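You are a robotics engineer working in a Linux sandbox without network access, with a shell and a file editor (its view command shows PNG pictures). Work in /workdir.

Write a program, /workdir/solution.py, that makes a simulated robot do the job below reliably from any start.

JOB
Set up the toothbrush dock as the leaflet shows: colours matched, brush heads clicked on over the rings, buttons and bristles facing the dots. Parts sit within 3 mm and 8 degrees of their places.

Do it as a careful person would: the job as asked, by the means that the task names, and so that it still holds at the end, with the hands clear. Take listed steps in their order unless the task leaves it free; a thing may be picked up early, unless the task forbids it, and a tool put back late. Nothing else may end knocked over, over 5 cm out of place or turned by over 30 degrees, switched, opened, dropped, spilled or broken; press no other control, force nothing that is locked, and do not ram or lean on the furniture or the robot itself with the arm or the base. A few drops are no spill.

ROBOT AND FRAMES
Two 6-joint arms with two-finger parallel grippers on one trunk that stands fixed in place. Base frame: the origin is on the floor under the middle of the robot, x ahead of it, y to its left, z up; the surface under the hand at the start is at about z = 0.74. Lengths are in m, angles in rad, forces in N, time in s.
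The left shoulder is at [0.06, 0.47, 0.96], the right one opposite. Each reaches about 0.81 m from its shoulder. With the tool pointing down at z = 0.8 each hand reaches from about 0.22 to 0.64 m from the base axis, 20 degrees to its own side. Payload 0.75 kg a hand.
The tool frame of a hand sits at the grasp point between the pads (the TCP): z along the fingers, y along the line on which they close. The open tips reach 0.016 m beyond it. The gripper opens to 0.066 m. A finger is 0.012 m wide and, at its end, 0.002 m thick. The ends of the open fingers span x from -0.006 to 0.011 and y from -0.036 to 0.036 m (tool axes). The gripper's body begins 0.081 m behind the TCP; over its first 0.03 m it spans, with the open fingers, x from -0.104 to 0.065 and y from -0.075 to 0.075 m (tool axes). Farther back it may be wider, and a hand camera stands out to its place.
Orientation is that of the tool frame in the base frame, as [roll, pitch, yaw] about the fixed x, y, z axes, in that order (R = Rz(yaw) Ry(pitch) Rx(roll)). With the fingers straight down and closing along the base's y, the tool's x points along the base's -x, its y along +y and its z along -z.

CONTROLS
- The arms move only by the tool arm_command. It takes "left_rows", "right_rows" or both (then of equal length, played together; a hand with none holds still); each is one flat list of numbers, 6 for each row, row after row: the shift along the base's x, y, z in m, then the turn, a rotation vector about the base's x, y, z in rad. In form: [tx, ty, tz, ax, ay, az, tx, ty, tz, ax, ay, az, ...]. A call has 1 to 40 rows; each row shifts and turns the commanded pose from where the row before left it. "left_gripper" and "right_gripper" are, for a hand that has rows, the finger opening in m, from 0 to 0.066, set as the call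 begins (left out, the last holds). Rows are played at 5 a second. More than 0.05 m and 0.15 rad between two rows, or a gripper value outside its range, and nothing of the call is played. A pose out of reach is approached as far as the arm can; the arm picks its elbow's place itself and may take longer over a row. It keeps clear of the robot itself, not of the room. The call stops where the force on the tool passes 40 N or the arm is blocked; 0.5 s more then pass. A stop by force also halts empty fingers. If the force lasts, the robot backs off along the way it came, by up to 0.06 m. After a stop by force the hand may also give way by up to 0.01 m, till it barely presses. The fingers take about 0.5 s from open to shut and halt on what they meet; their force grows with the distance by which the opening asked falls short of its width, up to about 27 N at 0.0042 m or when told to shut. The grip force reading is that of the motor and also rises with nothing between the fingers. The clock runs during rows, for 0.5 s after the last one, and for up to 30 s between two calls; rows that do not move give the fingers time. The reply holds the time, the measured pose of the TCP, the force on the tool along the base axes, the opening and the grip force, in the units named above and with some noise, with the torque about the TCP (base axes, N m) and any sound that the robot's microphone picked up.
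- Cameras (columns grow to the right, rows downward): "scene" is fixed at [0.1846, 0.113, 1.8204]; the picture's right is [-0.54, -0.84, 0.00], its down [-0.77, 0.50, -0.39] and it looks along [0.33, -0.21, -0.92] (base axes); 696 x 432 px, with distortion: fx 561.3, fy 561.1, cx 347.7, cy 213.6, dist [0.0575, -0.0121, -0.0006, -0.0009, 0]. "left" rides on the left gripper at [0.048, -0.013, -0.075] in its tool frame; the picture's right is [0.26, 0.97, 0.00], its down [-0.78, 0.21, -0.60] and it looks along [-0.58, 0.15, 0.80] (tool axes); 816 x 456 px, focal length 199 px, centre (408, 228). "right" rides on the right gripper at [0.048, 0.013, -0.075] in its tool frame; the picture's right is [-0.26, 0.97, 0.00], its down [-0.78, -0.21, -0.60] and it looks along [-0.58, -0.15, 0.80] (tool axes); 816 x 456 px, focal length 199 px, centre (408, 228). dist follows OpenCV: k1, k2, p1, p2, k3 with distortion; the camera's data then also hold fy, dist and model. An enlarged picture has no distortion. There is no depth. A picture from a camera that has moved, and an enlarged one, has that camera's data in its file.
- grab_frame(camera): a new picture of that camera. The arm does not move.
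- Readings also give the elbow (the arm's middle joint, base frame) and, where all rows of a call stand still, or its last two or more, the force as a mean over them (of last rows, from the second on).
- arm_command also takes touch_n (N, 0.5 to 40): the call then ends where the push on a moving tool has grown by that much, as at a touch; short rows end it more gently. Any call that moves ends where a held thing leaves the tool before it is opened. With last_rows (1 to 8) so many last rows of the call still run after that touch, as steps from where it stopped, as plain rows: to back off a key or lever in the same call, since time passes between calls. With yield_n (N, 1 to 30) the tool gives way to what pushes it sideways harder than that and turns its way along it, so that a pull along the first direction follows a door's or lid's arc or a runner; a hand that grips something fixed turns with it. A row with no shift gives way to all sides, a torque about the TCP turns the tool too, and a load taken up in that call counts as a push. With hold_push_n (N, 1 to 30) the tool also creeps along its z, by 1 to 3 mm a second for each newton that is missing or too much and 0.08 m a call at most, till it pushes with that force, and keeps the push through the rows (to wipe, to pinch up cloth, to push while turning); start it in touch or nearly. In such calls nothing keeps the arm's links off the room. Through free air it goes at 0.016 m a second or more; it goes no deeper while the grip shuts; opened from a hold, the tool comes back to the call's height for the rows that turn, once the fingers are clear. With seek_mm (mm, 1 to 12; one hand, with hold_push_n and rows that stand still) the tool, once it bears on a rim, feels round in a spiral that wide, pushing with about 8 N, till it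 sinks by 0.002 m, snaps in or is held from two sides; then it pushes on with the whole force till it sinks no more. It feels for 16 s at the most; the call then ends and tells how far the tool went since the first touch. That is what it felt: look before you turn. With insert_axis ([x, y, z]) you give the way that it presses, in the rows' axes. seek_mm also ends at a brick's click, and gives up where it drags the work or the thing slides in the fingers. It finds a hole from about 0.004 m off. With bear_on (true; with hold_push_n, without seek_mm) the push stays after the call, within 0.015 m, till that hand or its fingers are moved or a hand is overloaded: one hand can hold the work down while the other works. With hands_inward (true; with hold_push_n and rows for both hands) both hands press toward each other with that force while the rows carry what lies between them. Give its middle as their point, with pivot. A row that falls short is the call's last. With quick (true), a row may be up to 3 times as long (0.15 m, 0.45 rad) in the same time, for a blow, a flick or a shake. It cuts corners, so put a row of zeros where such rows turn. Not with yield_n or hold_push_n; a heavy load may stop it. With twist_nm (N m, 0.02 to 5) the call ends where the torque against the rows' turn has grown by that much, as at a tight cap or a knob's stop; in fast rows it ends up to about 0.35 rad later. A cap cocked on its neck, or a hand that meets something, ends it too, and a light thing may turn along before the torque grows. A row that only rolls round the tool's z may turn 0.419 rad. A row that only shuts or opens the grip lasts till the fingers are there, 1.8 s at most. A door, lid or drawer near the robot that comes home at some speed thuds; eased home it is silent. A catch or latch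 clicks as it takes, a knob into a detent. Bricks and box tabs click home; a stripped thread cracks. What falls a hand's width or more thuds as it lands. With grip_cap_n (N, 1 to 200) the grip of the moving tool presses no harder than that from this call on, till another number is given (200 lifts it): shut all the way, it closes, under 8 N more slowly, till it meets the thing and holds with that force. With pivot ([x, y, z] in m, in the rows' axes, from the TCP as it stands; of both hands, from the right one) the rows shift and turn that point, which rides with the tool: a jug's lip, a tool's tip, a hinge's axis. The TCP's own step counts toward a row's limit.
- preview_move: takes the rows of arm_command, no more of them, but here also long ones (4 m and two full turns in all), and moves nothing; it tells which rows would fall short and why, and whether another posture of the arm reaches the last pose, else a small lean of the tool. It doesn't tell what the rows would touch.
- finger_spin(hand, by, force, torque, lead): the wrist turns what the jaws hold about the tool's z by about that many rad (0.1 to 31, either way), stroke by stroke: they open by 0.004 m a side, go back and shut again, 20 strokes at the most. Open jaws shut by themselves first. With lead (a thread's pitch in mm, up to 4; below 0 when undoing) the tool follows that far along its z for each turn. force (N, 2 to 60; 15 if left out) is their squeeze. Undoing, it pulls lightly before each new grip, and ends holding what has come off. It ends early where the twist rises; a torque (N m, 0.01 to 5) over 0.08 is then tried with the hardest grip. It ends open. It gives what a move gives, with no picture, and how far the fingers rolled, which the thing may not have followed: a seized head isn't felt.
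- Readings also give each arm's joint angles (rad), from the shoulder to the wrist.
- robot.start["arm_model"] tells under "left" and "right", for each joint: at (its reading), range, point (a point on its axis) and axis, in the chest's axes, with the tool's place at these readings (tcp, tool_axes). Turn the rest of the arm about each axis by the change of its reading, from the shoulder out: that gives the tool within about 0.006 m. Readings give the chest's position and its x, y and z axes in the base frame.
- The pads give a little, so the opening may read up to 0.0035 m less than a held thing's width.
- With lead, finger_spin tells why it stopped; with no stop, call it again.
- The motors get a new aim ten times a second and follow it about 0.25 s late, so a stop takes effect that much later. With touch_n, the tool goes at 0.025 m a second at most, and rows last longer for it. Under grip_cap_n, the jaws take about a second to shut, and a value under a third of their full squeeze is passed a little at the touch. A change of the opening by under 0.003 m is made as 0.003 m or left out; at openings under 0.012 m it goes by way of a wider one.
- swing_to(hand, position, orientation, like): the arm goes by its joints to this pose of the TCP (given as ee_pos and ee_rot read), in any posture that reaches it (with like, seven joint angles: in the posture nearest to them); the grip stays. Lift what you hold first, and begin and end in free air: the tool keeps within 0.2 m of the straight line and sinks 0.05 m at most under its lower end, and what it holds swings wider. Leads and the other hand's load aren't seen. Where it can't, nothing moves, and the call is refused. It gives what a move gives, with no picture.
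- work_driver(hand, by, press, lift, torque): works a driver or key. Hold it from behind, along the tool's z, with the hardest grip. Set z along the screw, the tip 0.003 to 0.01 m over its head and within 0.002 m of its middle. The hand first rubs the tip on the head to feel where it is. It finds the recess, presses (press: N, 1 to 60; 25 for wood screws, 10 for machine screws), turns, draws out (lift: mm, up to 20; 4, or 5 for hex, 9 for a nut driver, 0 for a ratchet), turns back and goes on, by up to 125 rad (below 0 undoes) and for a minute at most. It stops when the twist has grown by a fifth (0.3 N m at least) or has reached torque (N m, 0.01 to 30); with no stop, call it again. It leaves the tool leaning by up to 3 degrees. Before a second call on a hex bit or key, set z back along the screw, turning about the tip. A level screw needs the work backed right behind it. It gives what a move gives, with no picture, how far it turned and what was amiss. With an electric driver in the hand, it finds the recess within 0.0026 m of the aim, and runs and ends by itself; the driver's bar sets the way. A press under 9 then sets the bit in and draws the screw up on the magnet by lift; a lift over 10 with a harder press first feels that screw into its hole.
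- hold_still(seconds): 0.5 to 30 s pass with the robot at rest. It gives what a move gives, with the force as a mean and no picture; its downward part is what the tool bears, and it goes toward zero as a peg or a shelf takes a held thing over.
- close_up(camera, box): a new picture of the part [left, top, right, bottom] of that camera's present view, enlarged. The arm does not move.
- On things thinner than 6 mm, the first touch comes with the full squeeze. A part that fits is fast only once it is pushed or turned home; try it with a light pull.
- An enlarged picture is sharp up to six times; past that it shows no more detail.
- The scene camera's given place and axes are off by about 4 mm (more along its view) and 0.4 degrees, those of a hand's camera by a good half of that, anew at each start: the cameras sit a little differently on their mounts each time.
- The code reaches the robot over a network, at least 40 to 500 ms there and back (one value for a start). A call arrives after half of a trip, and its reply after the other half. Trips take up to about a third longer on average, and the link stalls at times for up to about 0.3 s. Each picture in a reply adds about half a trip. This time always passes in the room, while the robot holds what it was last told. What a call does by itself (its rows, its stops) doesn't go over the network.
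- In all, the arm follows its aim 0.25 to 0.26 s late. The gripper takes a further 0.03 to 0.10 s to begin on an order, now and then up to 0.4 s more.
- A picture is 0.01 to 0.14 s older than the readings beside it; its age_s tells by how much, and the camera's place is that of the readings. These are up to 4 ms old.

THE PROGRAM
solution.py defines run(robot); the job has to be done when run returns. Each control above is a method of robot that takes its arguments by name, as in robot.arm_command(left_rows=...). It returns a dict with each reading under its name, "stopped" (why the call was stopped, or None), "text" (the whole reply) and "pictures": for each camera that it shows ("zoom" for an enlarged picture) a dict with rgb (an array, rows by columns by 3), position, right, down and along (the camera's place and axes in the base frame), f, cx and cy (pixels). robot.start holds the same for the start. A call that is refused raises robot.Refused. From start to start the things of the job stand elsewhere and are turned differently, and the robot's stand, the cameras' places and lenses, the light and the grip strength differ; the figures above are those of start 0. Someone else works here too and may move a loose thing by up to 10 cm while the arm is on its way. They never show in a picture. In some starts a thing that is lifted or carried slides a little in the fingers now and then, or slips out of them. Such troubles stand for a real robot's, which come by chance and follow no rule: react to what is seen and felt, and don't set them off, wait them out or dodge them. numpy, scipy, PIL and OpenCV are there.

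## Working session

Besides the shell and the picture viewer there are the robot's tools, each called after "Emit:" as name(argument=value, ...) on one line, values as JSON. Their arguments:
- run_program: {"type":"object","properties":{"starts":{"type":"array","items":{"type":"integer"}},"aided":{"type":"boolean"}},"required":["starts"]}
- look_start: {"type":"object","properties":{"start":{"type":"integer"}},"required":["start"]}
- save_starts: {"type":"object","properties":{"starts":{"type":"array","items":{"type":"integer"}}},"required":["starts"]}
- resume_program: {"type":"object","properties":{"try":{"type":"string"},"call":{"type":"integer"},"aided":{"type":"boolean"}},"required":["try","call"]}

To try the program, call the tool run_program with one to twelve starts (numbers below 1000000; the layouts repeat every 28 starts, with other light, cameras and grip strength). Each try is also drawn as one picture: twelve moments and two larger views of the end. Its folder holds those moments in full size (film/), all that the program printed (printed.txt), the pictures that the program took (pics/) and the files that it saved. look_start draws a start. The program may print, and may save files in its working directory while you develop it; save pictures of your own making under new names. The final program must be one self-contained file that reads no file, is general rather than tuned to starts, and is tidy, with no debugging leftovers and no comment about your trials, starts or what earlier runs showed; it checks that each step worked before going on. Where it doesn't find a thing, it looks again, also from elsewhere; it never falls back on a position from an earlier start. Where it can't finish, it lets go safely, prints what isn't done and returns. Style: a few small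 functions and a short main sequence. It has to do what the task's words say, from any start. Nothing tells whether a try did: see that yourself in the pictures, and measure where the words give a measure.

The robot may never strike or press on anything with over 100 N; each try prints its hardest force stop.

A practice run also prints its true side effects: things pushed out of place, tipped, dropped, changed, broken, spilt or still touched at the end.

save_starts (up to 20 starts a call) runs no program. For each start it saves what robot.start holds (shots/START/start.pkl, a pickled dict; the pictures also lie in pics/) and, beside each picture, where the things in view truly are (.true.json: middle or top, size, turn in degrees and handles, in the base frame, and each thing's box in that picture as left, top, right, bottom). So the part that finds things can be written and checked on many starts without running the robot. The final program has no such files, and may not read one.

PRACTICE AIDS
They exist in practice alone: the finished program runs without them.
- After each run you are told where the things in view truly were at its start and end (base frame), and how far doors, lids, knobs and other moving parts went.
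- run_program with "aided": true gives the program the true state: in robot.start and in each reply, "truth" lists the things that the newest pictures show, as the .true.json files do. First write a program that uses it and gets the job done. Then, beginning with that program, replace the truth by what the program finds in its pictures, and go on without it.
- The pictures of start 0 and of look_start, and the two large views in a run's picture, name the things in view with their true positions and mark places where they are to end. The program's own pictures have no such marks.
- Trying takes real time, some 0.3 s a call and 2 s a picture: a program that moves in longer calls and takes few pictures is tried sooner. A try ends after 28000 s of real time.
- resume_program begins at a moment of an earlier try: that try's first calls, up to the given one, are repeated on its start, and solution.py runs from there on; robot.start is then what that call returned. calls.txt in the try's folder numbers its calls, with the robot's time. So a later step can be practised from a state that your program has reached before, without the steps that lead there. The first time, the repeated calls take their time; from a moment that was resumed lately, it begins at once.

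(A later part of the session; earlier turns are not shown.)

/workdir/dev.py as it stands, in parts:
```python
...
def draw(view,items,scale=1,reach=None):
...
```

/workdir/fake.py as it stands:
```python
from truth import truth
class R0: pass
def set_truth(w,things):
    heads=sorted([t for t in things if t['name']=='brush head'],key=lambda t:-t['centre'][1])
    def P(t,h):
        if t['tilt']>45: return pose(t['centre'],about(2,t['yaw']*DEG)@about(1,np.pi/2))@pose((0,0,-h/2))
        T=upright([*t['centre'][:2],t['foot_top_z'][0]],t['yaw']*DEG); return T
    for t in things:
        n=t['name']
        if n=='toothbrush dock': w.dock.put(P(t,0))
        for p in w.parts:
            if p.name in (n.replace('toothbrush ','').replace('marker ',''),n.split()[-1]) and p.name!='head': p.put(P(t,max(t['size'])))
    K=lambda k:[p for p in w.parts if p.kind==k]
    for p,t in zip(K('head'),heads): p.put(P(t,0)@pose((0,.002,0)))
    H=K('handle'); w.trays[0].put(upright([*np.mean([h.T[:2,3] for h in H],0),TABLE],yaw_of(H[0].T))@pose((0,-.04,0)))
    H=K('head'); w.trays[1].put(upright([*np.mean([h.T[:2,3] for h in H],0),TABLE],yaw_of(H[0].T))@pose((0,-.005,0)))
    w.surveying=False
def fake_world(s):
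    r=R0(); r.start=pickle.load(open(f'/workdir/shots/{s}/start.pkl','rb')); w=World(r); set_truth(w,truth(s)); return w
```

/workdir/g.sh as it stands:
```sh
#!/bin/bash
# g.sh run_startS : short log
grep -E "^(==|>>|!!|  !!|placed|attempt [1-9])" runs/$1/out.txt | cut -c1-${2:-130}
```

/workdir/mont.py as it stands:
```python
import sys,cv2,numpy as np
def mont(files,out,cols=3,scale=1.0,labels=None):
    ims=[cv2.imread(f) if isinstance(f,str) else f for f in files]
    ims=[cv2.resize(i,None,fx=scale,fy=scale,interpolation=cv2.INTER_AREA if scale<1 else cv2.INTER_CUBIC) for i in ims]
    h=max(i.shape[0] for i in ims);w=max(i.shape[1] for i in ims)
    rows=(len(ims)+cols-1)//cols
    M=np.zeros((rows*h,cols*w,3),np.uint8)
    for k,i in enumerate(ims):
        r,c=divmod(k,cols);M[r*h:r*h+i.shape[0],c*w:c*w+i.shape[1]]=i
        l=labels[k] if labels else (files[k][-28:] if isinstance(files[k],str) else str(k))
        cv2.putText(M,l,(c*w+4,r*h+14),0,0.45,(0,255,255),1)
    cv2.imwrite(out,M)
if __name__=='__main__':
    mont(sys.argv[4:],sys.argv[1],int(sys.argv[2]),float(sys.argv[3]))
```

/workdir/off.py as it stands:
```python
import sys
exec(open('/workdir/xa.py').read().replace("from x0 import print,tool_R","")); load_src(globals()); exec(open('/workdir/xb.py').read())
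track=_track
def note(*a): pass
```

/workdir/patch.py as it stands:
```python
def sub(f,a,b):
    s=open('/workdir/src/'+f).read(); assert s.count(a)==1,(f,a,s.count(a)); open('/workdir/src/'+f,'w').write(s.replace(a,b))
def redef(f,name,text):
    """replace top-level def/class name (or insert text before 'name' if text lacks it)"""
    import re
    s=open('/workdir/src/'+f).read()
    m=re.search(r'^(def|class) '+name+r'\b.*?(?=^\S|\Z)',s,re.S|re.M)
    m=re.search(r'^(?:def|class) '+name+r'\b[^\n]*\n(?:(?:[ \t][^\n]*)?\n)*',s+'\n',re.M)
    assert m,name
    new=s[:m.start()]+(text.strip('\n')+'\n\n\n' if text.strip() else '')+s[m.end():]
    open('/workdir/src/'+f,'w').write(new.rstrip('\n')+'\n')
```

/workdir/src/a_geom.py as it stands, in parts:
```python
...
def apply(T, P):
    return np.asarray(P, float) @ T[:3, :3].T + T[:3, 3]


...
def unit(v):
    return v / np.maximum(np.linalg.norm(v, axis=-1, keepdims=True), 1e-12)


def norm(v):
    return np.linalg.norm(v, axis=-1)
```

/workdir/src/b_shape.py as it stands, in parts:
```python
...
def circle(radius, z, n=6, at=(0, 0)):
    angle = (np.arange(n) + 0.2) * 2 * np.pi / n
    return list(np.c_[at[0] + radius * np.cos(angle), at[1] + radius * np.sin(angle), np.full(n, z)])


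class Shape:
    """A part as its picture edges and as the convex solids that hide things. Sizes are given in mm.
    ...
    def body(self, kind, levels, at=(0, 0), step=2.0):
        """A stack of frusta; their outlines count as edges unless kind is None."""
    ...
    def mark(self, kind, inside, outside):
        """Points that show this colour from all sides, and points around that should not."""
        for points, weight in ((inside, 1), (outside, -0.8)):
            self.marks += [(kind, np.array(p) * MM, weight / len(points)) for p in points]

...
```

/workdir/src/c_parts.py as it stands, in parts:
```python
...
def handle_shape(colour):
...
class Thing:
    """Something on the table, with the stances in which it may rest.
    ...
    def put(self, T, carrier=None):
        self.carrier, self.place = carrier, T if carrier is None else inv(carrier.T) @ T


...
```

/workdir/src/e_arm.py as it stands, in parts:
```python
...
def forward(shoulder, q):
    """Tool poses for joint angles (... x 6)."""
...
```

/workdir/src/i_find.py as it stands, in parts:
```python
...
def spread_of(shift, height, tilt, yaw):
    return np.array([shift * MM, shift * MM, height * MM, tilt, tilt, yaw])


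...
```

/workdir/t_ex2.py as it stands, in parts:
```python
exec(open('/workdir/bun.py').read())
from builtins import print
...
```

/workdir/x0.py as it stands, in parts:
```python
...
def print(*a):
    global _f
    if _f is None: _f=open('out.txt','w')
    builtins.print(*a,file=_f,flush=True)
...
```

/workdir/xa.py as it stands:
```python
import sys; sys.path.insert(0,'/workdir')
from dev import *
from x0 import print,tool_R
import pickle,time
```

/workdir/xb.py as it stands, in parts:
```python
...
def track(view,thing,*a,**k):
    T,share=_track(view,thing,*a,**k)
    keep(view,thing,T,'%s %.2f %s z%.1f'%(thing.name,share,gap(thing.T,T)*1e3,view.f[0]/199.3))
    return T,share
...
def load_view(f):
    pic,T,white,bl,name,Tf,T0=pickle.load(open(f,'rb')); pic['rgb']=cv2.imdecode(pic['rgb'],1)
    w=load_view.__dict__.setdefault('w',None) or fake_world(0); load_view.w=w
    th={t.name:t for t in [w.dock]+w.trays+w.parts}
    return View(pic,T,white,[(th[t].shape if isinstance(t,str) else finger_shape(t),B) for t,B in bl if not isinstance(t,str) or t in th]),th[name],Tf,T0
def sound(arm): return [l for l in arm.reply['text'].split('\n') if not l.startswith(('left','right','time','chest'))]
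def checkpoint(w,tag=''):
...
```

```bash
cd /workdir && sed -i "s/('left','right','time','chest')/('left','right','time','chest','head pan')/" xb.py && sed -i '/head pan, tilt: \[[-0-9., ]*\]'"'"'\] None/d' runs/026_start7/out.txt && ./g.sh 026_start7 110 | grep -v "^==" | tail -22 | uniq -c; awk '/^>> yellow brush head/{p=1} p' runs/026_start7/out.txt | cut -c1-140 | sed -n 8,62p
```

```text
      1 attempt 3 head [ -0.8  -0.1  15.2  18.    8.1 -19.1]
      1 attempt 4 head [-1.9  0.5 15.2  2.  -5.  -4. ]
      1 attempt 5 head [  1.1   0.4  15.6  -3.3 -10.4 -15.2]
      1 attempt 6 head [-1.7  2.  15.   5.1 -7.9  0.8]
      1 attempt 7 head [ -2.   -2.   13.8   2.9 -10.   -7.2]
      1 attempt 8 head [  0.9   0.8   9.4 -27.5  -7.3   0. ]
      1 !! RETRY the head does not go in
      1   !! c552 right ['head pan, tilt: [-0.243, 0.85]', 'heard: thud'] None
     13 !! LOST the yellow handle is not where it was
      1 !! FAILURE too many tries
  t164 c430 head 0.89 [ -0.3  -0.3   0.6 -44.3  -0.2  -4.2] z1.5
  > 3.3 yellow brush head
  t165 c432 head 0.90 [ 0.1  0.1 -0.   2.7 -3.  -0.4] z1.5
  t166 c433 yellow handle 0.88 [ 0.  -1.1  0.5 -4.5 -0.1  0.1] z2.5
  h 22.0 [-1.2 -1.4 19.2  2.2  2.8  3.8] [1.3, 2.3, 1.7]
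  t167 c436 head 0.86 [-0.  -0.   0.  -1.3  0.2 -1.1] z1.5
  t168 c437 yellow handle 0.88 [-0.1  0.1 -0.  -0.2  0.3  2. ] z2.2
  h 20.7 [ 1.6 -0.3 21.2  1.4 -4.6  2.3] [-6.7, -7.5, -1.7]
  h 17.5 [ 0.1 -1.9 17.4 -1.5 -1.8  0.9] [7.7, 8.1, 0.3]
  h 17.5 [ 0.8 -0.2 19.5  2.3 -9.2  0.6] [-5.2, -5.6, -0.7]
  h 17.5 [-0.4  0.4 16.6 -2.9 -6.2  2.6] [6.5, 5.2, -0.3]
  h 14.3 [  0.5   1.8  14.9   6.6 -11.7   2.7] [-4.6, -4.7, 2.8]
  h 11.1 [  0.4   2.3  15.   12.6 -15.2   2.8] [7.3, 7.3, 2.2]
  t169 c444 head 0.89 [-0.  -0.   0.1 -0.6  0.4 -2.2] z1.5
  t170 c445 yellow handle 0.84 [ 1.1  0.7  0.3 -8.3 -0.6 -0.9] z2.1
attempt 0 head [ -1.3  -0.1  15.   19.6 -16.2   1.9]
  h 21.0 [ -0.7  -1.4  16.6 -13.8   2.6   1.6] [-6.1, -5.5, -0.9]
  t171 c449 head 0.90 [ 0.  -0.  -0.  -0.  -1.6  1.3] z1.5
  t172 c450 yellow handle 0.65 [-1.3 -1.1  0.8  4.3  2.6  0.3] z2.2
  h 17.5 [  1.1   0.6  16.8 -17.2  -4.2   2.6] [1.4, 0.8, 1.0]
  h 17.5 [ -0.    0.8  20.2 -16.4  -2.6   7.4] [5.3, 3.4, -1.0]
  h 17.5 [ -1.3   0.1  19.3 -17.7  -0.9   9.9] [7.8, 9.5, 1.1]
  h 17.5 [ 1.1  1.7 19.7 -8.6 -9.2 10.6] [-0.8, -0.7, 1.1]
  h 17.5 [ -1.3  -1.2  15.9 -15.6  -3.2  10.7] [8.3, 8.1, 0.7]
  h 14.3 [  0.4   0.5  15.1 -10.4  -8.2   9.8] [-7.0, -5.8, -0.9]
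  h 11.1 [ 0.3  0.4  9.8 -9.1 -5.9  9.3] [8.3, 8.9, 0.3]
  h 7.9 [ 0.4 -0.4  9.9 -7.3 -6.9  9.3] [6.1, 6.6, -1.5]
  h 4.7 [  1.7   0.8   8.4   1.7 -15.2  10.1] [2.5, 2.4, 7.4]
  t173 c460 head 0.87 [-0.   0.   0.  -0.2  0.4 -0.4] z1.5
  t174 c461 yellow handle 0.71 [-0.3 -0.3  0.8  2.9  2.6  1. ] z2.1
attempt 1 head [  1.1   1.2   7.6  -1.8 -20.3   8. ]
  h 21.0 [-0.2 -1.1 22.2 -0.8 -2.5 -1.7] [7.7, 7.8, -0.6]
  t175 c465 head 0.89 [-0.  -0.  -0.  -1.2  0.8 -1. ] z1.5
  t176 c466 yellow handle 0.56 [-1.7 -1.3  3.1  8.5  3.6 -1.4] z2.3
  h 17.5 [  0.2  -0.4  16.  -10.8  -2.   -1.8] [7.3, 8.3, -0.1]
  h 14.3 [  0.6  -0.6  15.2 -10.   -4.5  -2.7] [8.0, 7.3, -1.1]
  h 11.1 [  1.1  -0.9  12.8 -11.8  -7.5  -2.5] [6.9, 6.9, 0.1]
  h 7.9 [  1.   -1.   11.  -10.5  -9.3  -2.9] [7.8, 8.4, 0.6]
  h 4.7 [  0.9  -0.9   8.7  -5.4 -14.4  -5.7] [7.9, 7.5, 1.3]
  t177 c472 head 0.87 [-0.  -0.  -0.  -0.9  0.8 -1.7] z1.5
  t178 c473 yellow handle 0.61 [-0.7 -1.   0.3  5.2  2.8 -1.3] z2.1
attempt 2 head [  0.2   0.2   8.5 -12.8 -17.9  -5. ]
  h 21.0 [-0.1 -0.2 21.3 -1.5  4.3 -4.1] [6.9, 6.5, -0.6]
  t179 c477 head 0.87 [ 0.   0.1  0.   1.1 -0.8 -1.5] z1.5
  t180 c478 yellow handle 0.81 [  2.6   3.1  -4.9 -11.8 -10.    9. ] z2.3
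  h 17.5 [  0.4  -2.6  16.5  10.5  11.9 -15.5] [-6.3, -5.9, -0.4]
  h 17.5 [  0.5  -0.7  18.1  15.2   8.1 -13.9] [-6.5, -7.3, -1.2]
  h 17.5 [  0.7  -0.2  17.7  15.6   6.8 -15.3] [-6.6, -7.3, -0.7]
  h 14.3 [  0.1   0.8  14.8  12.6   5.5 -14.7] [-0.7, -1.1, 4.5]
  h 11.1 [ -0.2   1.1  14.8  14.8   7.3 -14.3] [-1.8, -1.7, 5.3]
  t181 c484 head 0.91 [ 0.   0.   0.  -0.4 -0.  -3. ] z1.5
  t182 c485 yellow handle 0.87 [ 0.5 -0.2 -0.4 -4.3 -1.5  0.5] z2.2
attempt 3 head [ -0.8  -0.1  15.2  18.    8.1 -19.1]
  h 21.0 [-1.7 -1.4 19.5 -8.1  6.9 -4.3] [6.7, 7.5, 0.9]
  t183 c489 head 0.92 [-0.  -0.1  0.   0.1 -0.  -0.5] z1.5
```

```bash
cd /workdir && cat t_f.py | head -30; python3 mont.py v/a.png 3 0.75 runs/026_start7/t168.jpg runs/026_start7/t172.jpg runs/026_start7/t176.jpg runs/026_start7/t178.jpg runs/026_start7/t180.jpg runs/026_start7/t177.jpg
```

```text
exec(open('/workdir/off.py').read())
for run in sys.argv[1:]:
  L=pickle.load(open(f'runs/{run}/fl.pkl','rb'))
  for side in ('left','right'):
    print(run,side)
    for j in range(6):
        rev,same=[],[]
        for s,b,path,s0,r,s1,touch in L:
            if s!=side or touch or len(path)>4: continue
            d=path[-1][j]-b[j]; band=friction(b)[1][j]
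            if abs(d)<1.5e-3: continue
            e=(r[j]-path[-1][j])*np.sign(d)*1e3
            if s0[j]*np.sign(d)<-0.7*band: rev.append((e,band*1e3,abs(d)*1e3))
            elif s0[j]*np.sign(d)>0.7*band: same.append((e,band*1e3,abs(d)*1e3))
        f=lambda x:'n%3d err %5.1f sd %4.1f band %4.1f step %4.1f'%(len(x),np.median(np.array(x)[:,0]),np.array(x)[:,0].std(),*np.median(x,0)[1:]) if len(x)>2 else ' '*42
        print('  J%d rev'%(j+1),f(rev),'| same',f(same))
```

```bash
cd /workdir; python3 t_f.py 026_start7 026_start27
```

```text
026_start7 left
  J1 rev n  3 err  -2.3 sd  2.8 band  2.0 step  3.6 | same n 12 err   0.3 sd  1.4 band  2.0 step  3.9
  J2 rev n 10 err  -2.8 sd  3.6 band 22.5 step  7.2 | same n 18 err  -0.4 sd  3.4 band 21.7 step  6.0
  J3 rev n 14 err  -5.5 sd  6.4 band  7.1 step  7.7 | same n 14 err  -2.5 sd  6.2 band  6.1 step 13.2
  J4 rev n  4 err  -1.3 sd  4.0 band  1.5 step  5.1 | same n 10 err   0.0 sd  2.8 band  1.5 step 10.8
  J5 rev n  8 err  -7.9 sd  3.9 band  1.5 step  4.8 | same n 18 err  -1.6 sd  6.0 band  1.5 step 27.5
  J6 rev n  6 err  -2.7 sd  2.3 band  1.5 step  5.2 | same n 11 err  -1.3 sd  3.1 band  1.5 step  9.7
026_start7 right
  J1 rev n 11 err   0.3 sd  1.8 band  2.0 step  3.0 | same n 26 err  -0.2 sd  1.9 band  2.0 step  3.7
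  J2 rev n 34 err  -2.3 sd  5.0 band 23.3 step  5.9 | same n 54 err   0.2 sd  3.8 band 20.9 step  5.9
  J3 rev n 48 err   0.8 sd  9.6 band  7.4 step 16.6 | same n 49 err   0.4 sd  7.3 band  7.2 step  8.4
  J4 rev n 11 err  -0.6 sd  4.5 band  1.5 step  4.1 | same n 24 err  -0.1 sd  3.3 band  1.5 step 10.8
  J5 rev n 38 err  -5.4 sd  7.7 band  1.5 step 15.7 | same n 65 err  -0.2 sd  5.9 band  1.5 step 11.8
  J6 rev n 21 err  -1.5 sd  4.0 band  1.5 step  2.4 | same n 32 err   1.0 sd  4.4 band  1.5 step  4.4
026_start27 left
  J1 rev                                            | same n 13 err  -0.0 sd  1.7 band  2.0 step 18.2
  J2 rev n  6 err  -2.4 sd  1.6 band 22.4 step  4.3 | same n 25 err   0.6 sd  2.9 band 22.2 step  9.9
  J3 rev n 19 err  -1.8 sd  5.9 band  7.2 step  8.1 | same n 14 err   4.8 sd  4.3 band  7.1 step  4.3
  J4 rev n  4 err   4.0 sd  4.2 band  1.5 step  2.3 | same n 13 err  -1.8 sd  4.8 band  1.5 step  9.2
  J5 rev n 11 err  -1.5 sd  6.9 band  1.5 step 18.2 | same n 21 err  -1.6 sd  5.9 band  1.5 step 13.6
  J6 rev n  5 err   0.6 sd  4.6 band  1.5 step  2.8 | same n 16 err   1.2 sd  4.1 band  1.5 step  3.8
026_start27 right
  J1 rev n  7 err  -0.5 sd  1.5 band  2.0 step  2.6 | same n 33 err  -0.5 sd  1.8 band  2.0 step  3.1
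  J2 rev n 24 err  -1.4 sd  4.5 band 22.6 step  4.4 | same n 54 err   0.8 sd  2.4 band 21.1 step  5.5
  J3 rev n 29 err  -2.6 sd  6.0 band  7.1 step 13.6 | same n 64 err  -0.4 sd  6.3 band  7.0 step 13.5
  J4 rev n  8 err  -1.0 sd  2.2 band  1.5 step  3.1 | same n 22 err   0.2 sd  4.2 band  1.5 step  7.2
  J5 rev n 22 err  -3.5 sd  5.8 band  1.5 step 14.9 | same n 71 err  -1.3 sd  5.5 band  1.5 step 12.7
  J6 rev n 11 err  -1.0 sd  3.1 band  1.5 step  3.8 | same n 40 err   0.8 sd  4.6 band  1.5 step  3.3
```

View /workdir/v/a.png

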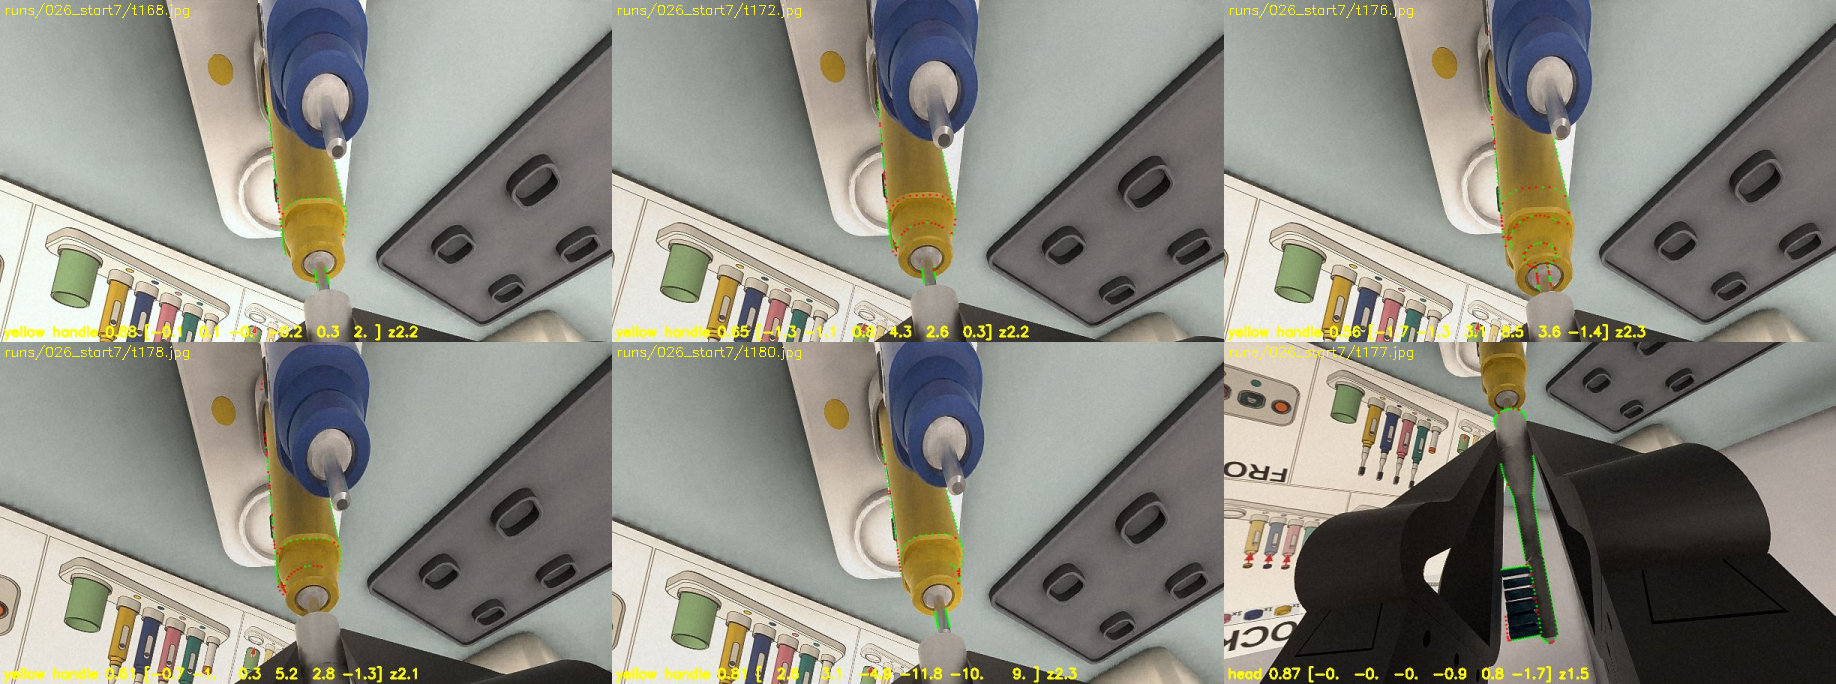

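```bash
cd /workdir && awk '/^attempt 7 head/{p=1} p' runs/026_start7/out.txt | cut -c1-120 | head -24; sed -n '545,553p' runs/026_start7/calls.txt; echo; awk '/^>> pink brush head/{p=1} p' runs/026_start27/out.txt | grep -v "^  t.* head 0" | cut -c1-110 | sed -n 3,75p
```

```text
attempt 7 head [ -2.   -2.   13.8   2.9 -10.   -7.2]
  h 21.0 [ 1.4  1.5 21.2  1.   1.2 -4. ] [-3.3, -3.3, -0.2]
  t199 c536 head 0.90 [ 0.1  0.  -0.   0.5 -0.5 -3.5] z1.5
  t200 c537 yellow handle 0.74 [ 0.1 -0.3  0.6  0.7  0.4  0.3] z2.2
  h 17.5 [  0.7  -0.7   8.6 -11.    7.8  -8.2] [3.7, 4.2, 4.1]
  h 17.5 [ 2.7  0.7 23.3 -2.7  0.2 -4.9] [-7.3, -7.0, -3.2]
  h 17.5 [ 2.3 -1.3 16.6 -8.9  3.5 -6.7] [8.1, 7.4, -0.6]
  h 17.5 [ 2.4 -0.8 17.1 -9.2 -1.3 -7. ] [-2.3, -1.4, -0.5]
  h 17.5 [ 3.1  0.5 18.6 -5.7 -5.3 -5.9] [-6.6, -7.7, -2.3]
  h 14.3 [  1.8  -0.   17.3 -10.9  -2.4  -5.9] [8.4, 6.5, -0.6]
  h 11.1 [  1.1  -0.9   8.6 -21.5   3.3  -5.8] [-4.4, -5.2, 0.3]
  h 7.9 [  2.3   0.6   8.7 -21.5   3.3  -4.9] [-5.8, -7.1, -2.0]
  h 4.7 [  2.4   0.5  11.2 -23.2   2.2  -4.9] [4.6, 4.6, -0.4]
  t201 c547 head 0.89 [-0.1 -0.1  0.1 -0.2  0.1  2.1] z1.5
  t202 c548 yellow handle 0.70 [-0.4  0.   1.1  4.8  8.4 -3. ] z2.2
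attempt 8 head [  0.9   0.8   9.4 -27.5  -7.3   0. ]
!! RETRY the head does not go in
  > 4.4 yellow brush head
  !! c552 right ['head pan, tilt: [-0.243, 0.85]', 'heard: thud'] None
  t203 c553 head 0.92 [ 0.1  0.2  0.   0.9 -0.3 -3.8] z1.5
  t204 c554 yellow handle 0.09 [-0.3 -0.  -0.5 -2.2 -2.   0.3] z2.5
!! LOST the yellow handle is not where it was
  t205 c558 dock no 232/297/936 col 0.73 z2.1 at [473.6 -15.4 740.1] yaw 37 tilt 0 lead 167
  t206 c560 dock OK 538/701/937 col 0.74 z2.2 at [474.3 -16.9 740. ] yaw 37 tilt 0 lead 375
545 698.0 s arm_command
546 698.9 s arm_command
547 698.9 s close_up
548 699.3 s close_up
549 700.9 s arm_command
550 701.6 s arm_command
551 703.8 s arm_command
552 708.6 s arm_command
553 708.7 s close_up

width 12.4 14.0
  > 1.8 pink brush head
  t174 c473 pink handle 0.79 [ 0.9  0.2  0.  -2.9 -1.6 -1.6] z3.4
  h 22.0 [-0.4  1.9 22.8  6.3  2.2  1.2] [6.9, 9.3, 1.2]
  t176 c477 pink handle 0.77 [-0.  -0.1 -0.1  0.7 -2.6  1.2] z3.1
  h 20.7 [ 0.  -0.6 18.1 -0.   9.1 -1.8] [7.5, 8.7, 2.0]
  h 17.5 [ 1.2  0.2 16.9  3.9  4.6 -1.6] [-0.5, -1.8, 0.7]
  h 17.5 [ 0.1 -0.5 16.7  3.4  8.2 -1. ] [5.8, 5.7, -0.4]
  h 14.3 [-0.7 -0.4 14.9  3.2  5.3 -1.3] [2.6, 2.2, 7.1]
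  h 11.1 [ 0.5  0.9 15.1 10.6 -0.3 -2.5] [4.6, 5.5, 12.1]
  t178 c484 pink handle 0.66 [ 0.4  0.7  0.  -7.3  5.5  3.4] z3.0
attempt 0 head [ 0.1 -1.2 14.8 19.8 -7.7 -7.2]
  h 21.0 [-1.  -0.5 23.1 -3.9  2.5  6.2] [7.7, 7.9, 0.9]
  t180 c489 pink handle 0.76 [-0.2 -0.6 -0.2  6.9 -2.9 -0.8] z3.1
  h 17.5 [ -1.1   0.8  18.3 -11.5   5.1   6. ] [6.8, 7.6, 0.9]
  h 17.5 [ -1.1   0.1  10.6 -14.3   5.3   7. ] [3.3, 4.7, 5.5]
  h 17.5 [ -0.4   0.9  16.3 -13.    3.8   6.6] [-5.1, -5.8, -3.1]
  h 17.5 [ -0.9   0.8  20.2 -12.9   3.8   6.3] [5.3, 6.2, -1.5]
  h 17.5 [-0.4 -0.  19.7 -9.5  4.3  8.3] [6.2, 7.4, 0.3]
  h 14.3 [ -0.3  -0.3  15.1 -12.3   4.5   8. ] [1.6, 1.4, 2.1]
  h 11.1 [  0.2   0.   12.6 -10.9   3.1   8.2] [0.9, 2.0, 0.8]
  h 7.9 [ 0.7  0.7 10.5 -6.2  0.6  8.1] [1.8, 2.6, 5.1]
  h 4.7 [ 0.3  0.7 10.5  1.3 -4.9  8.1] [6.6, 9.5, 2.2]
  t182 c500 pink handle 0.76 [-0.2  0.1 -0.2  1.9  3.   2.5] z2.9
attempt 1 head [ 1.1  0.6 10.4 -0.6 -5.3  5.3]
  h 21.0 [-0.  -1.3 22.2 -1.7 -1.3 -4.3] [7.7, 8.7, 1.2]
  t184 c505 pink handle 0.43 [-1.6 -1.3  0.5  0.8 -1.5  2.4] z3.1
  h 17.5 [ 0.7 -0.9 17.4 -1.5 -1.7 -5.9] [8.5, 7.7, 0.4]
  h 17.5 [ 0.6 -0.9 17.7 -1.5 -1.8 -5.9] [4.4, 3.8, -1.3]
  h 14.3 [ 0.7  0.4 16.8  3.3 -4.3 -7.2] [6.8, 7.4, 0.5]
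  h 11.1 [ 0.4  0.3 14.1  1.9 -2.8 -7.1] [4.3, 5.0, -0.7]
  h 7.9 [ 0.3  0.4 10.8  3.3 -4.3 -6.8] [6.9, 8.1, -0.5]
  h 4.7 [ 1.   1.5 10.4  7.9 -9.5 -6.5] [7.7, 8.1, 1.3]
  t186 c513 pink handle 0.72 [ 0.1  0.8 -0.3  2.5  5.   0.1] z2.9
attempt 2 head [  0.9   0.5  10.7   4.5 -10.5  -5.9]
  h 21.0 [-0.1 -0.4 21.2 -3.4  9.9  0.8] [6.1, 7.0, -1.1]
  t188 c518 pink handle 0.43 [ 0.4 -0.3  2.5  3.7  3.5  2.3] z3.1
  h 17.5 [ 0.1 -0.1 14.1 -6.1  4.6 -2.5] [1.3, 1.8, 0.9]
  h 14.3 [ 0.4  0.1 14.8 -4.7  3.1 -2.5] [-6.3, -6.2, -1.3]
  h 11.1 [ 1.7  1.5 12.5  0.6 -2.9 -2.1] [1.9, 2.6, 8.9]
  h 7.9 [ 1.8  1.  12.8  1.8 -7.1 -2.5] [5.9, 5.1, 1.1]
  t190 c524 pink handle 0.80 [  0.8   0.5  -1.2 -10.7  -6.5  -3.7] z2.9
attempt 3 head [ 3.2 -1.2 13.9 15.3 -1.6  2.3]
  h 21.0 [ -2.   -1.6  19.  -10.5   5.3  -0. ] [7.7, 8.9, 1.0]
  t192 c529 pink handle 0.57 [-0.2 -0.   1.6 -0.6  3.2 -1.3] z3.1
  h 17.5 [-1.5 -0.5 19.1 -1.4 -4.7 -0.5] [-5.2, -7.5, -1.7]
  h 14.3 [-0.6  0.2 14.2 -4.8 -3.8 -0.9] [0.8, 1.6, 2.4]
  h 11.1 [-1.1  0.1 10.4 -4.7 -1.  -0.2] [2.8, 3.7, -0.6]
  h 7.9 [-1.4 -0.1  9.1 -6.1  0.5 -0.1] [6.5, 8.8, 0.9]
  h 4.7 [-1.2 -0.   7.7 -2.1 -3.9  1.3] [0.0, 0.1, 5.4]
  h 1.5 [ 0.1  1.2  6.   2.6 -9.2  0.5] [1.7, 2.2, 8.8]
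  t194 c537 pink handle 0.65 [-0.2 -0.1 -0.5 -1.6  2.9 -0.1] z2.8
attempt 4 head [  0.9   0.5   5.9   5.2 -11.3  -0.8]
  h 21.0 [-0.7 -1.1 24.3  2.   2.2  0.2] [6.8, 9.3, 4.2]
  t196 c542 pink handle 0.41 [-2.4 -3.3  4.7 -2.   2.6 -0.2] z3.2
  h 17.5 [ 2.   0.7 19.5  3.9 -1.6 -2. ] [7.3, 7.8, 4.5]
  h 17.5 [ 1.5  0.1 19.6  5.9 -3.9 -1.8] [6.3, 8.5, 6.0]
  h 17.5 [ 1.6  0.1 19.6  8.7 -4.  -1.2] [7.0, 8.2, 4.6]
  h 17.5 [ 1.4 -0.5 18.7 11.4 -7.  -0.9] [6.7, 8.1, 6.4]
  h 14.3 [  1.6  -0.1  18.   19.5 -13.1   0.2] [7.3, 7.4, 6.9]
  t198 c549 pink handle 0.47 [-0.6 -0.2 -0.2  9.4 -0.1  0.7] z3.0
attempt 5 head [  2.9   1.   18.   10.3 -14.1   1.1]
  h 23.0 [ 0.3  0.9 22.8 -9.   8.5 -0.2] [-6.6, -7.6, -3.6]
  t200 c554 pink handle 0.38 [-1.4 -0.2  3.9  0.2  5.1  1.1] z3.2
!! LOST the pink handle is not where it was
  t201 c559 dock no 275/346/933 col 0.87 z2.1 at [419.9 -41.4 740.3] yaw -137 tilt 0 lead 204
  t202 c562 dock maybe 451/514/932 col 0.90 z2.1 at [420.1 -40.8 740.6] yaw -137 tilt 0 lead 388
  t203 c565 dock OK 513/648/932 col 0.67 z2.3 at [418.9 -40.4 739.8] yaw -137 tilt 0 lead 378
  > 1.8 pink brush head
  t205 c568 pink handle 0.27 [-4.8 -0.5 -0.1 14.1  4.4  3.4] z3.4
!! LOST the pink handle is not where it was
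  t206 c572 dock no 279/351/933 col 0.87 z2.1 at [419.9 -41.3 740.3] yaw -137 tilt 0 lead 207
  t207 c575 dock maybe 429/470/932 col 0.90 z2.1 at [420.  -41.  740.6] yaw -137 tilt 0 lead 388
```

```bash
cd /workdir && cat > t_gl.py <<'E'
exec(open('/workdir/off.py').read())
from builtins import print
run=sys.argv[1]
L=pickle.load(open(f'runs/{run}/log.pkl','rb')); F=pickle.load(open(f'runs/{run}/fl.pkl','rb'))
sh=L[-1][4]
# find glitches
out=[]
for i,(s,b,path,s0,r,s1,touch) in enumerate(F):
    sh=[l[4] for l in L if l[0]==s][0]
    e=gap(forward(sh,path[-1]),forward(sh,r))[:3]*1e3
    out.append((i,s,e,touch,len(path)))
bad=[o[0] for o in out if not o[3] and o[4]<=3 and norm(o[2])>5]
print(len(F),'glitches',bad)
for k in map(int,sys.argv[2:]):
    for i in range(k-4,k+3):
        s,b,path,s0,r,s1,touch=F[i]
        print(i,s[0],'T' if touch else ' ',len(path),'want',((path[-1]-b)*1e3)[[0,1,2,4]],'got',((r-b)*1e3)[[0,1,2,4]],'slack',(s0*1e3)[1:3],(s1*1e3)[1:3],'creep',((b-F[i-1][4])*1e3)[1:3],'e',out[i][2])
    print()
E
python3 t_gl.py 026_start7; python3 t_gl.py 026_start27
```

```text
346 glitches [177, 271, 286, 287]
401 glitches [133, 249, 266, 291]
```

```bash
cd /workdir && python3 t_gl.py 026_start7 271 287; python3 t_gl.py 026_start27 249 266
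```

```text
346 glitches [177, 271, 286, 287]
267 r T 2 want [ -0.9   3.2  15.3 -18.5] got [ -0.1   2.8  13.6 -21.9] slack [23.3 -7.4] [23.4  7.4] creep [0. 0.] e [0.5 0.8 1.2]
268 r T 1 want [ -0.5  -3.4  21.1 -17.7] got [-0.3 -1.3  3.4 -6. ] slack [23.4  7.4] [-23.3   7.4] creep [0. 0.] e [0.6 0.9 4.5]
269 r   2 want [  0.   -0.2 -17.6  17.7] got [ -0.5   1.7 -26.2  16.1] slack [-23.3   7.4] [-23.3  -7.4] creep [-7.4 13.4] e [1.5 1.  2.3]
270 r   1 want [ -4.5  -0.7 -11.2  26.5] got [ -1.3  -1.8 -14.1  29.3] slack [-23.3  -7.4] [-22.3  -7.4] creep [0. 0.] e [-1.   0.9  1.5]
271 r   2 want [  0.   3.  16. -19.] got [ -4.2   2.3  30.6 -20.2] slack [-22.3  -7.4] [23.3  7.4] creep [0. 0.] e [-0.3 -2.9 -5. ]
272 r   1 want [  2.   18.6 -40.9  22.1] got [  4.3  20.5 -50.4  25.3] slack [23.3  7.4] [23.4 -7.4] creep [-5.5 11.6] e [0.1 1.3 2.1]
273 r T 2 want [ -0.3   0.1  17.5 -17.5] got [  1.7   0.   14.4 -18.1] slack [23.4 -7.4] [23.4  7.4] creep [0. 0.] e [-0.7  1.5  1.3]

283 r   2 want [  0.   -0.7 -22.7  23.4] got [  0.8 -10.7 -14.3  17.6] slack [-23.2   7.4] [-23.2  -7.4] creep [-7.1 14.1] e [-0.5  0.1  3.8]
284 r   1 want [ -3.9  43.1 -90.1  64. ] got [ -0.   33.8 -70.2  48.4] slack [-23.2  -7.4] [23.3 -7.4] creep [0. 0.] e [-1.2  0.6 -0.4]
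285 r   2 want [-2.6  9.6 -2.9 -6.6] got [ -3.8  22.8 -29.5  11.4] slack [23.3 -7.4] [23.4 -7.4] creep [0. 0.] e [0.6 0.8 0.2]
286 r   1 want [ -1.2   0.4   9.7 -10. ] got [ -1.8   6.8  23.  -15.7] slack [23.4 -7.4] [23.4  7.4] creep [-5.7 10.3] e [-0.7 -1.3 -8.9]
287 r   2 want [  0.2  11.2 -50.9  39.6] got [ -1.3   4.5 -54.2  38.6] slack [23.4  7.4] [23.5 -7.4] creep [0. 0.] e [1.  0.3 5.8]
288 r   2 want [  0.7  -4.9  28.8 -23.8] got [ -1.1  -4.8  29.4 -17.8] slack [23.5 -7.4] [-23.4   7.4] creep [0. 0.] e [ 0.3 -1.9 -0.9]
289 r   1 want [  2.1   6.2 -14.7   8.3] got [ 1.8 -1.4  1.7 -3.6] slack [-23.4   7.4] [23.4 -7.4] creep [0. 0.] e [ 0.3 -0.9 -0.4]

401 glitches [133, 249, 266, 291]
245 r   2 want [  0.   -0.8 -19.1  19.9] got [  2.1  -4.9 -19.2  17.1] slack [22.6  7.1] [-22.5  -7.1] creep [ 0.6 -0.2] e [-0.4  1.2  2.7]
246 r   1 want [  1.6  34.5 -75.7  68.2] got [  0.7  31.4 -73.2  65.6] slack [-22.5  -7.1] [22.7 -7.1] creep [0. 0.] e [-0.2  0.3  1.1]
247 r   2 want [ -0.6  -1.4  22.8 -21.4] got [ 1.4  2.3  7.8 -2.5] slack [22.7 -7.1] [-22.7   7.1] creep [0. 0.] e [-0.9 -0.4  2.1]
248 r   2 want [ -0.2  -2.5  22.2 -19.7] got [  2.2  -2.7  19.9 -15.9] slack [-22.7   7.1] [-22.5   7.1] creep [ 1.7 -1.3] e [-1.2  0.7  0.8]
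249 r   1 want [-1.8  0.5  1.6 -2.2] got [ -0.3   0.5  24.4 -22.6] slack [-22.5   7.1] [22.7  7.1] creep [0. 0.] e [-0.7 -0.  -6.9]
250 r   2 want [ -1.2   2.1 -26.9  24.7] got [  0.1   3.  -24.1  19.2] slack [22.7  7.1] [21.8 -7.1] creep [0. 0.] e [-0.1  0.8 -1.2]
251 r   1 want [-1.1 -1.7 -1.   2.6] got [ 0.6 -2.2 -8.9 11.1] slack [21.8 -7.1] [-22.2  -7.1] creep [0. 0.] e [-0.8  0.5  2.7]

262 r T 1 want [  0.8   0.2  11.  -11.2] got [ 0.9 -0.5  4.8 -9.5] slack [-22.5   7.1] [-21.9   7.1] creep [0. 0.] e [0.5 0.8 2.5]
263 r T 2 want [ -0.   -3.   24.4 -21.4] got [ 0.3  1.4  6.1 -5.5] slack [-21.9   7.1] [-22.6   7.1] creep [0. 0.] e [0.2 0.6 3. ]
264 r T 2 want [ -0.3  -1.7  23.7 -22. ] got [  0.4  -1.3  13.8 -14.4] slack [-22.6   7.1] [-22.5   7.1] creep [0. 0.] e [0.1 0.7 2.9]
265 r T 2 want [ -0.5  -1.4  22.9 -21.5] got [  0.6  -1.2   4.5 -10.2] slack [-22.5   7.1] [-22.5   7.1] creep [0. 0.] e [0.7 1.6 5.8]
266 r   3 want [  0.   -1.9 -31.   32.9] got [  1.4  -3.9 -43.2  36.1] slack [-22.5   7.1] [-20.5  -7.1] creep [ 0.8 -1.4] e [0.5 2.  5.4]
267 r   1 want [ -3.1   8.7 -18.4  30.9] got [ -1.4  15.3 -28.   36.1] slack [-20.5  -7.1] [22.6 -7.1] creep [0. 0.] e [-0.7  1.5 -0.9]
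268 r   1 want [ -1.9  -0.7  15.  -14.3] got [-4.2  2.6  7.1 -3. ] slack [22.6 -7.1] [-22.6   7.1] creep [0. 0.] e [ 0.  -1.   0.2]
```

```bash
cd /workdir && cat > t_gl2.py <<'E'
exec(open('/workdir/off.py').read())
from builtins import print
R=[]
for run in sys.argv[1:]:
    L=pickle.load(open(f'runs/{run}/log.pkl','rb')); F=pickle.load(open(f'runs/{run}/fl.pkl','rb'))
    SH={l[0]:l[4] for l in L}
    for i,(s,b,path,s0,r,s1,touch) in enumerate(F):
        if touch or len(path)>2 or F[i-1][6]: continue
        T=forward(SH[s],r); e=gap(forward(SH[s],path[-1]),T)*1e3
        st=norm(T[:3,3]-HAND*T[:3,2]-SH[s]); rad=unit((T[:3,3]-SH[s])*[1,1,0])
        R.append((st,e[:3]@rad,e[:3]@np.cross(UP,rad),e[2],norm(e[3:]),s0[1]*s1[1]<0))
R=np.array(R)
for lo,hi in ((0,.45),(.45,.5),(.5,.54),(.54,.56),(.56,.57),(.57,.58),(.58,.59),(.59,.61)):
  for rev in (0,1):
    m=(R[:,0]>=lo)&(R[:,0]<hi)&(R[:,5]==rev)
    if m.sum()>2: print('%.2f-%.2f rev%d n%3d rms rad %.2f tan %.2f z %.2f rot %.1f'%(lo,hi,rev,m.sum(),*np.sqrt((R[m,1:5]**2).mean(0))))
E
python3 t_gl2.py 026_start7 026_start27 024_start1 024_start27; python3 - <<'E'
exec(open('/workdir/off.py').read())
from builtins import print
for run,k in (('026_start7',286),('026_start27',249)):
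    L=pickle.load(open(f'runs/{run}/log.pkl','rb')); F=pickle.load(open(f'runs/{run}/fl.pkl','rb')); sh=L[-1][4]; r=F[k][4]; T=forward(sh,r)
    print(r*1e3,norm(T[:3,3]-HAND*T[:3,2]-sh),L[-1][5]*1e3)
E
```

```text
0.00-0.45 rev0 n 31 rms rad 1.02 tan 0.56 z 1.75 rot 5.4
0.00-0.45 rev1 n 14 rms rad 1.04 tan 0.62 z 0.74 rot 4.5
0.45-0.50 rev0 n 31 rms rad 0.93 tan 0.45 z 1.46 rot 5.7
0.50-0.54 rev0 n 50 rms rad 0.94 tan 0.56 z 1.38 rot 4.4
0.50-0.54 rev1 n 23 rms rad 1.35 tan 0.93 z 1.83 rot 7.9
0.54-0.56 rev0 n 30 rms rad 0.87 tan 0.73 z 1.29 rot 5.4
0.54-0.56 rev1 n 20 rms rad 1.69 tan 0.73 z 1.43 rot 8.5
0.56-0.57 rev0 n  9 rms rad 1.05 tan 0.39 z 2.27 rot 6.6
0.56-0.57 rev1 n 10 rms rad 1.23 tan 0.76 z 3.29 rot 8.0
0.57-0.58 rev0 n 10 rms rad 0.55 tan 0.58 z 1.09 rot 4.3
0.57-0.58 rev1 n 14 rms rad 0.53 tan 0.61 z 2.65 rot 4.8
0.58-0.59 rev0 n 23 rms rad 0.94 tan 0.70 z 2.75 rot 6.7
0.58-0.59 rev1 n 38 rms rad 1.02 tan 0.89 z 2.14 rot 7.5
0.59-0.61 rev0 n  4 rms rad 0.79 tan 0.44 z 2.96 rot 8.7
0.59-0.61 rev1 n  4 rms rad 0.78 tan 1.50 z 1.77 rot 6.8
[ 799.2  879.7  687.9   85.2 1113.7 -270.5] 0.5878135787663687 [  3.9  10.5 -12.7  -8.3  -2.1 118.8]
[ 855.4  792.   796.3   -9.6 1301.3  134.1] 0.5789767631440039 [ 10.2   3.1   0.7 -23.2  15.4 -18.5]
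```

```bash
cd /workdir && cat > p1.py <<'E'
from patch import *
redef('c_parts.py','ring_shape','''
def ring_shape(colour, s=None, z=0):
    """A ring by itself, or added to another shape at a height."""
    s = s or Shape()
    s.body(colour, [(z + 0.4, 8.75), (z + 7.5, 8.75)], step=0.8)
    s.rim(colour, (z + 0.4, 8.75), end=-1, step=0.8)
    s.rim(colour, (z + 7.5, 8.75), end=1, step=0.8)
    s.rim("any", (z + 7.3, 5.3), step=1)
    s.mark(colour, circle(7, z + 5), circle(18, z + 4))
    return s
''')
E
python3 p1.py; cat > t_rg.py <<'E'
exec(open('/workdir/bun.py').read())
from builtins import print
ims=[]
for run,c,ts in (('026_start7','yellow',range(166,204,2)),('026_start27','pink',range(174,202,2))):
    last=None; sh=ring_shape(c,handle_shape(c),125)
    for t in ts:
        v,th,T,T0=load_view(f'runs/{run}/t{t:03d}.pkl')
        v.blockers=[b for b in v.blockers if getattr(b[0],'tag',0) not in (c+' ring',c+' handle')]
        x=Thing('x handle',sh); x.put(T0 if last is None else last)
        T2,s=track(v,x,9,spread_of(4,4,.015,.02)); last=T2
        print(t,'%.2f'%s,(apply(T2,(0,0,.149))*1e3),T2[:2,2]*1e3,'old',apply(T,(0,0,.149))*1e3)
        if t in (176,188,196,200): ims.append(draw(v,[(sh,T2)])[100:,200:650])
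cv2.imwrite('v/a.png',np.vstack([np.hstack(ims[:4]),np.hstack(ims[4:])]))
E
python3 t_rg.py
```

```text
166 0.66 [508.   15.5 909.9] [3.9 6.1] old [507.4  14.9 911.2]
168 0.70 [508.   15.7 910.1] [7.7 8.8] old [507.3  15.  911.1]
170 0.67 [509.1  17.7 910.3] [ 9.8 20.1] old [508.3  16.9 911.4]
172 0.63 [508.3  15.9 909.8] [14.5 17.2] old [507.4  15.2 912.2]
174 0.68 [508.1  15.  909.9] [16.3 13.9] old [507.5  14.4 913. ]
176 0.38 [506.7  12.2 912.4] [19.6  3.2] old [506.3  11.8 916. ]
178 0.67 [506.1  10.3 914.1] [17.6 -0.2] old [506.   10.  916.4]
180 0.71 [508.2  16.  909.9] [14.3 13.8] old [507.1  14.9 911.5]
182 0.68 [508.3  16.3 909.9] [12.8 18.8] old [507.5  15.3 911.1]
184 0.66 [508.3  16.  909.7] [14.6 17.9] old [507.4  15.1 911. ]
186 0.71 [507.8  15.7 910. ] [13.4 20.5] old [506.9  14.9 911. ]
188 0.68 [508.5  16.2 909.7] [16.  16.6] old [507.7  15.4 910.6]
190 0.68 [508.1  15.6 909.8] [14.7 17.7] old [507.4  14.8 910.7]
192 0.66 [508.5  15.9 909.7] [16.4 17.1] old [507.7  15.1 910.6]
194 0.69 [509.4  16.6 910.1] [21.2 22. ] old [508.4  15.7 911.3]
196 0.69 [508.4  16.1 909.4] [17.  18.8] old [508.   15.9 912. ]
198 0.68 [508.1  16.2 909.8] [15.5 19.2] old [507.7  15.8 912.5]
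200 0.72 [508.5  16.  909.6] [15.1 18. ] old [507.8  15.4 913.1]
202 0.67 [508.8  14.9 911.7] [20.5 11.1] old [508.6  14.6 914.2]
174 0.58 [455.2 -16.9 911.2] [2.2 2.9] old [455.  -17.1 911.9]
176 0.58 [455.1 -17.  910.9] [7.5 5. ] old [454.5 -17.3 911.8]
178 0.50 [455.9 -15.4 911.7] [ 8.3 11.5] old [455.7 -15.5 911.8]
180 0.54 [455.3 -17.1 911.6] [6.8 3. ] old [455.1 -17.1 911.5]
182 0.57 [455.5 -17.3 911.4] [6.9 1. ] old [455.4 -17.3 911.4]
184 0.57 [455.5 -19.3 922.6] [  9.  -10.4] old [453.5 -18.8 911.9]
186 0.41 [455.3 -18.  919.1] [ 7.4 -3.2] old [454.3 -18.4 911.6]
188 0.51 [454.5 -19.6 921.7] [  2.7 -10.8] old [455.2 -19.2 914.1]
190 0.38 [455.6 -16.8 919.1] [6.2 5.2] old [455.  -17.2 912.9]
192 0.43 [455.4 -16.8 919.3] [12.   7.6] old [455.3 -17.1 914.6]
194 0.51 [455.2 -17.2 918.4] [11.4  4.9] old [455.5 -16.9 914.1]
196 0.58 [455.3 -19.3 930.5] [18.9  8.1] old [453.5 -19.9 918.8]
198 0.57 [454.9 -21.  930.8] [19.8 -0.6] old [452.9 -21.5 918.6]
200 0.58 [453.1 -21.4 935.8] [24.5  3.6] old [452.2 -21.8 922.5]
```

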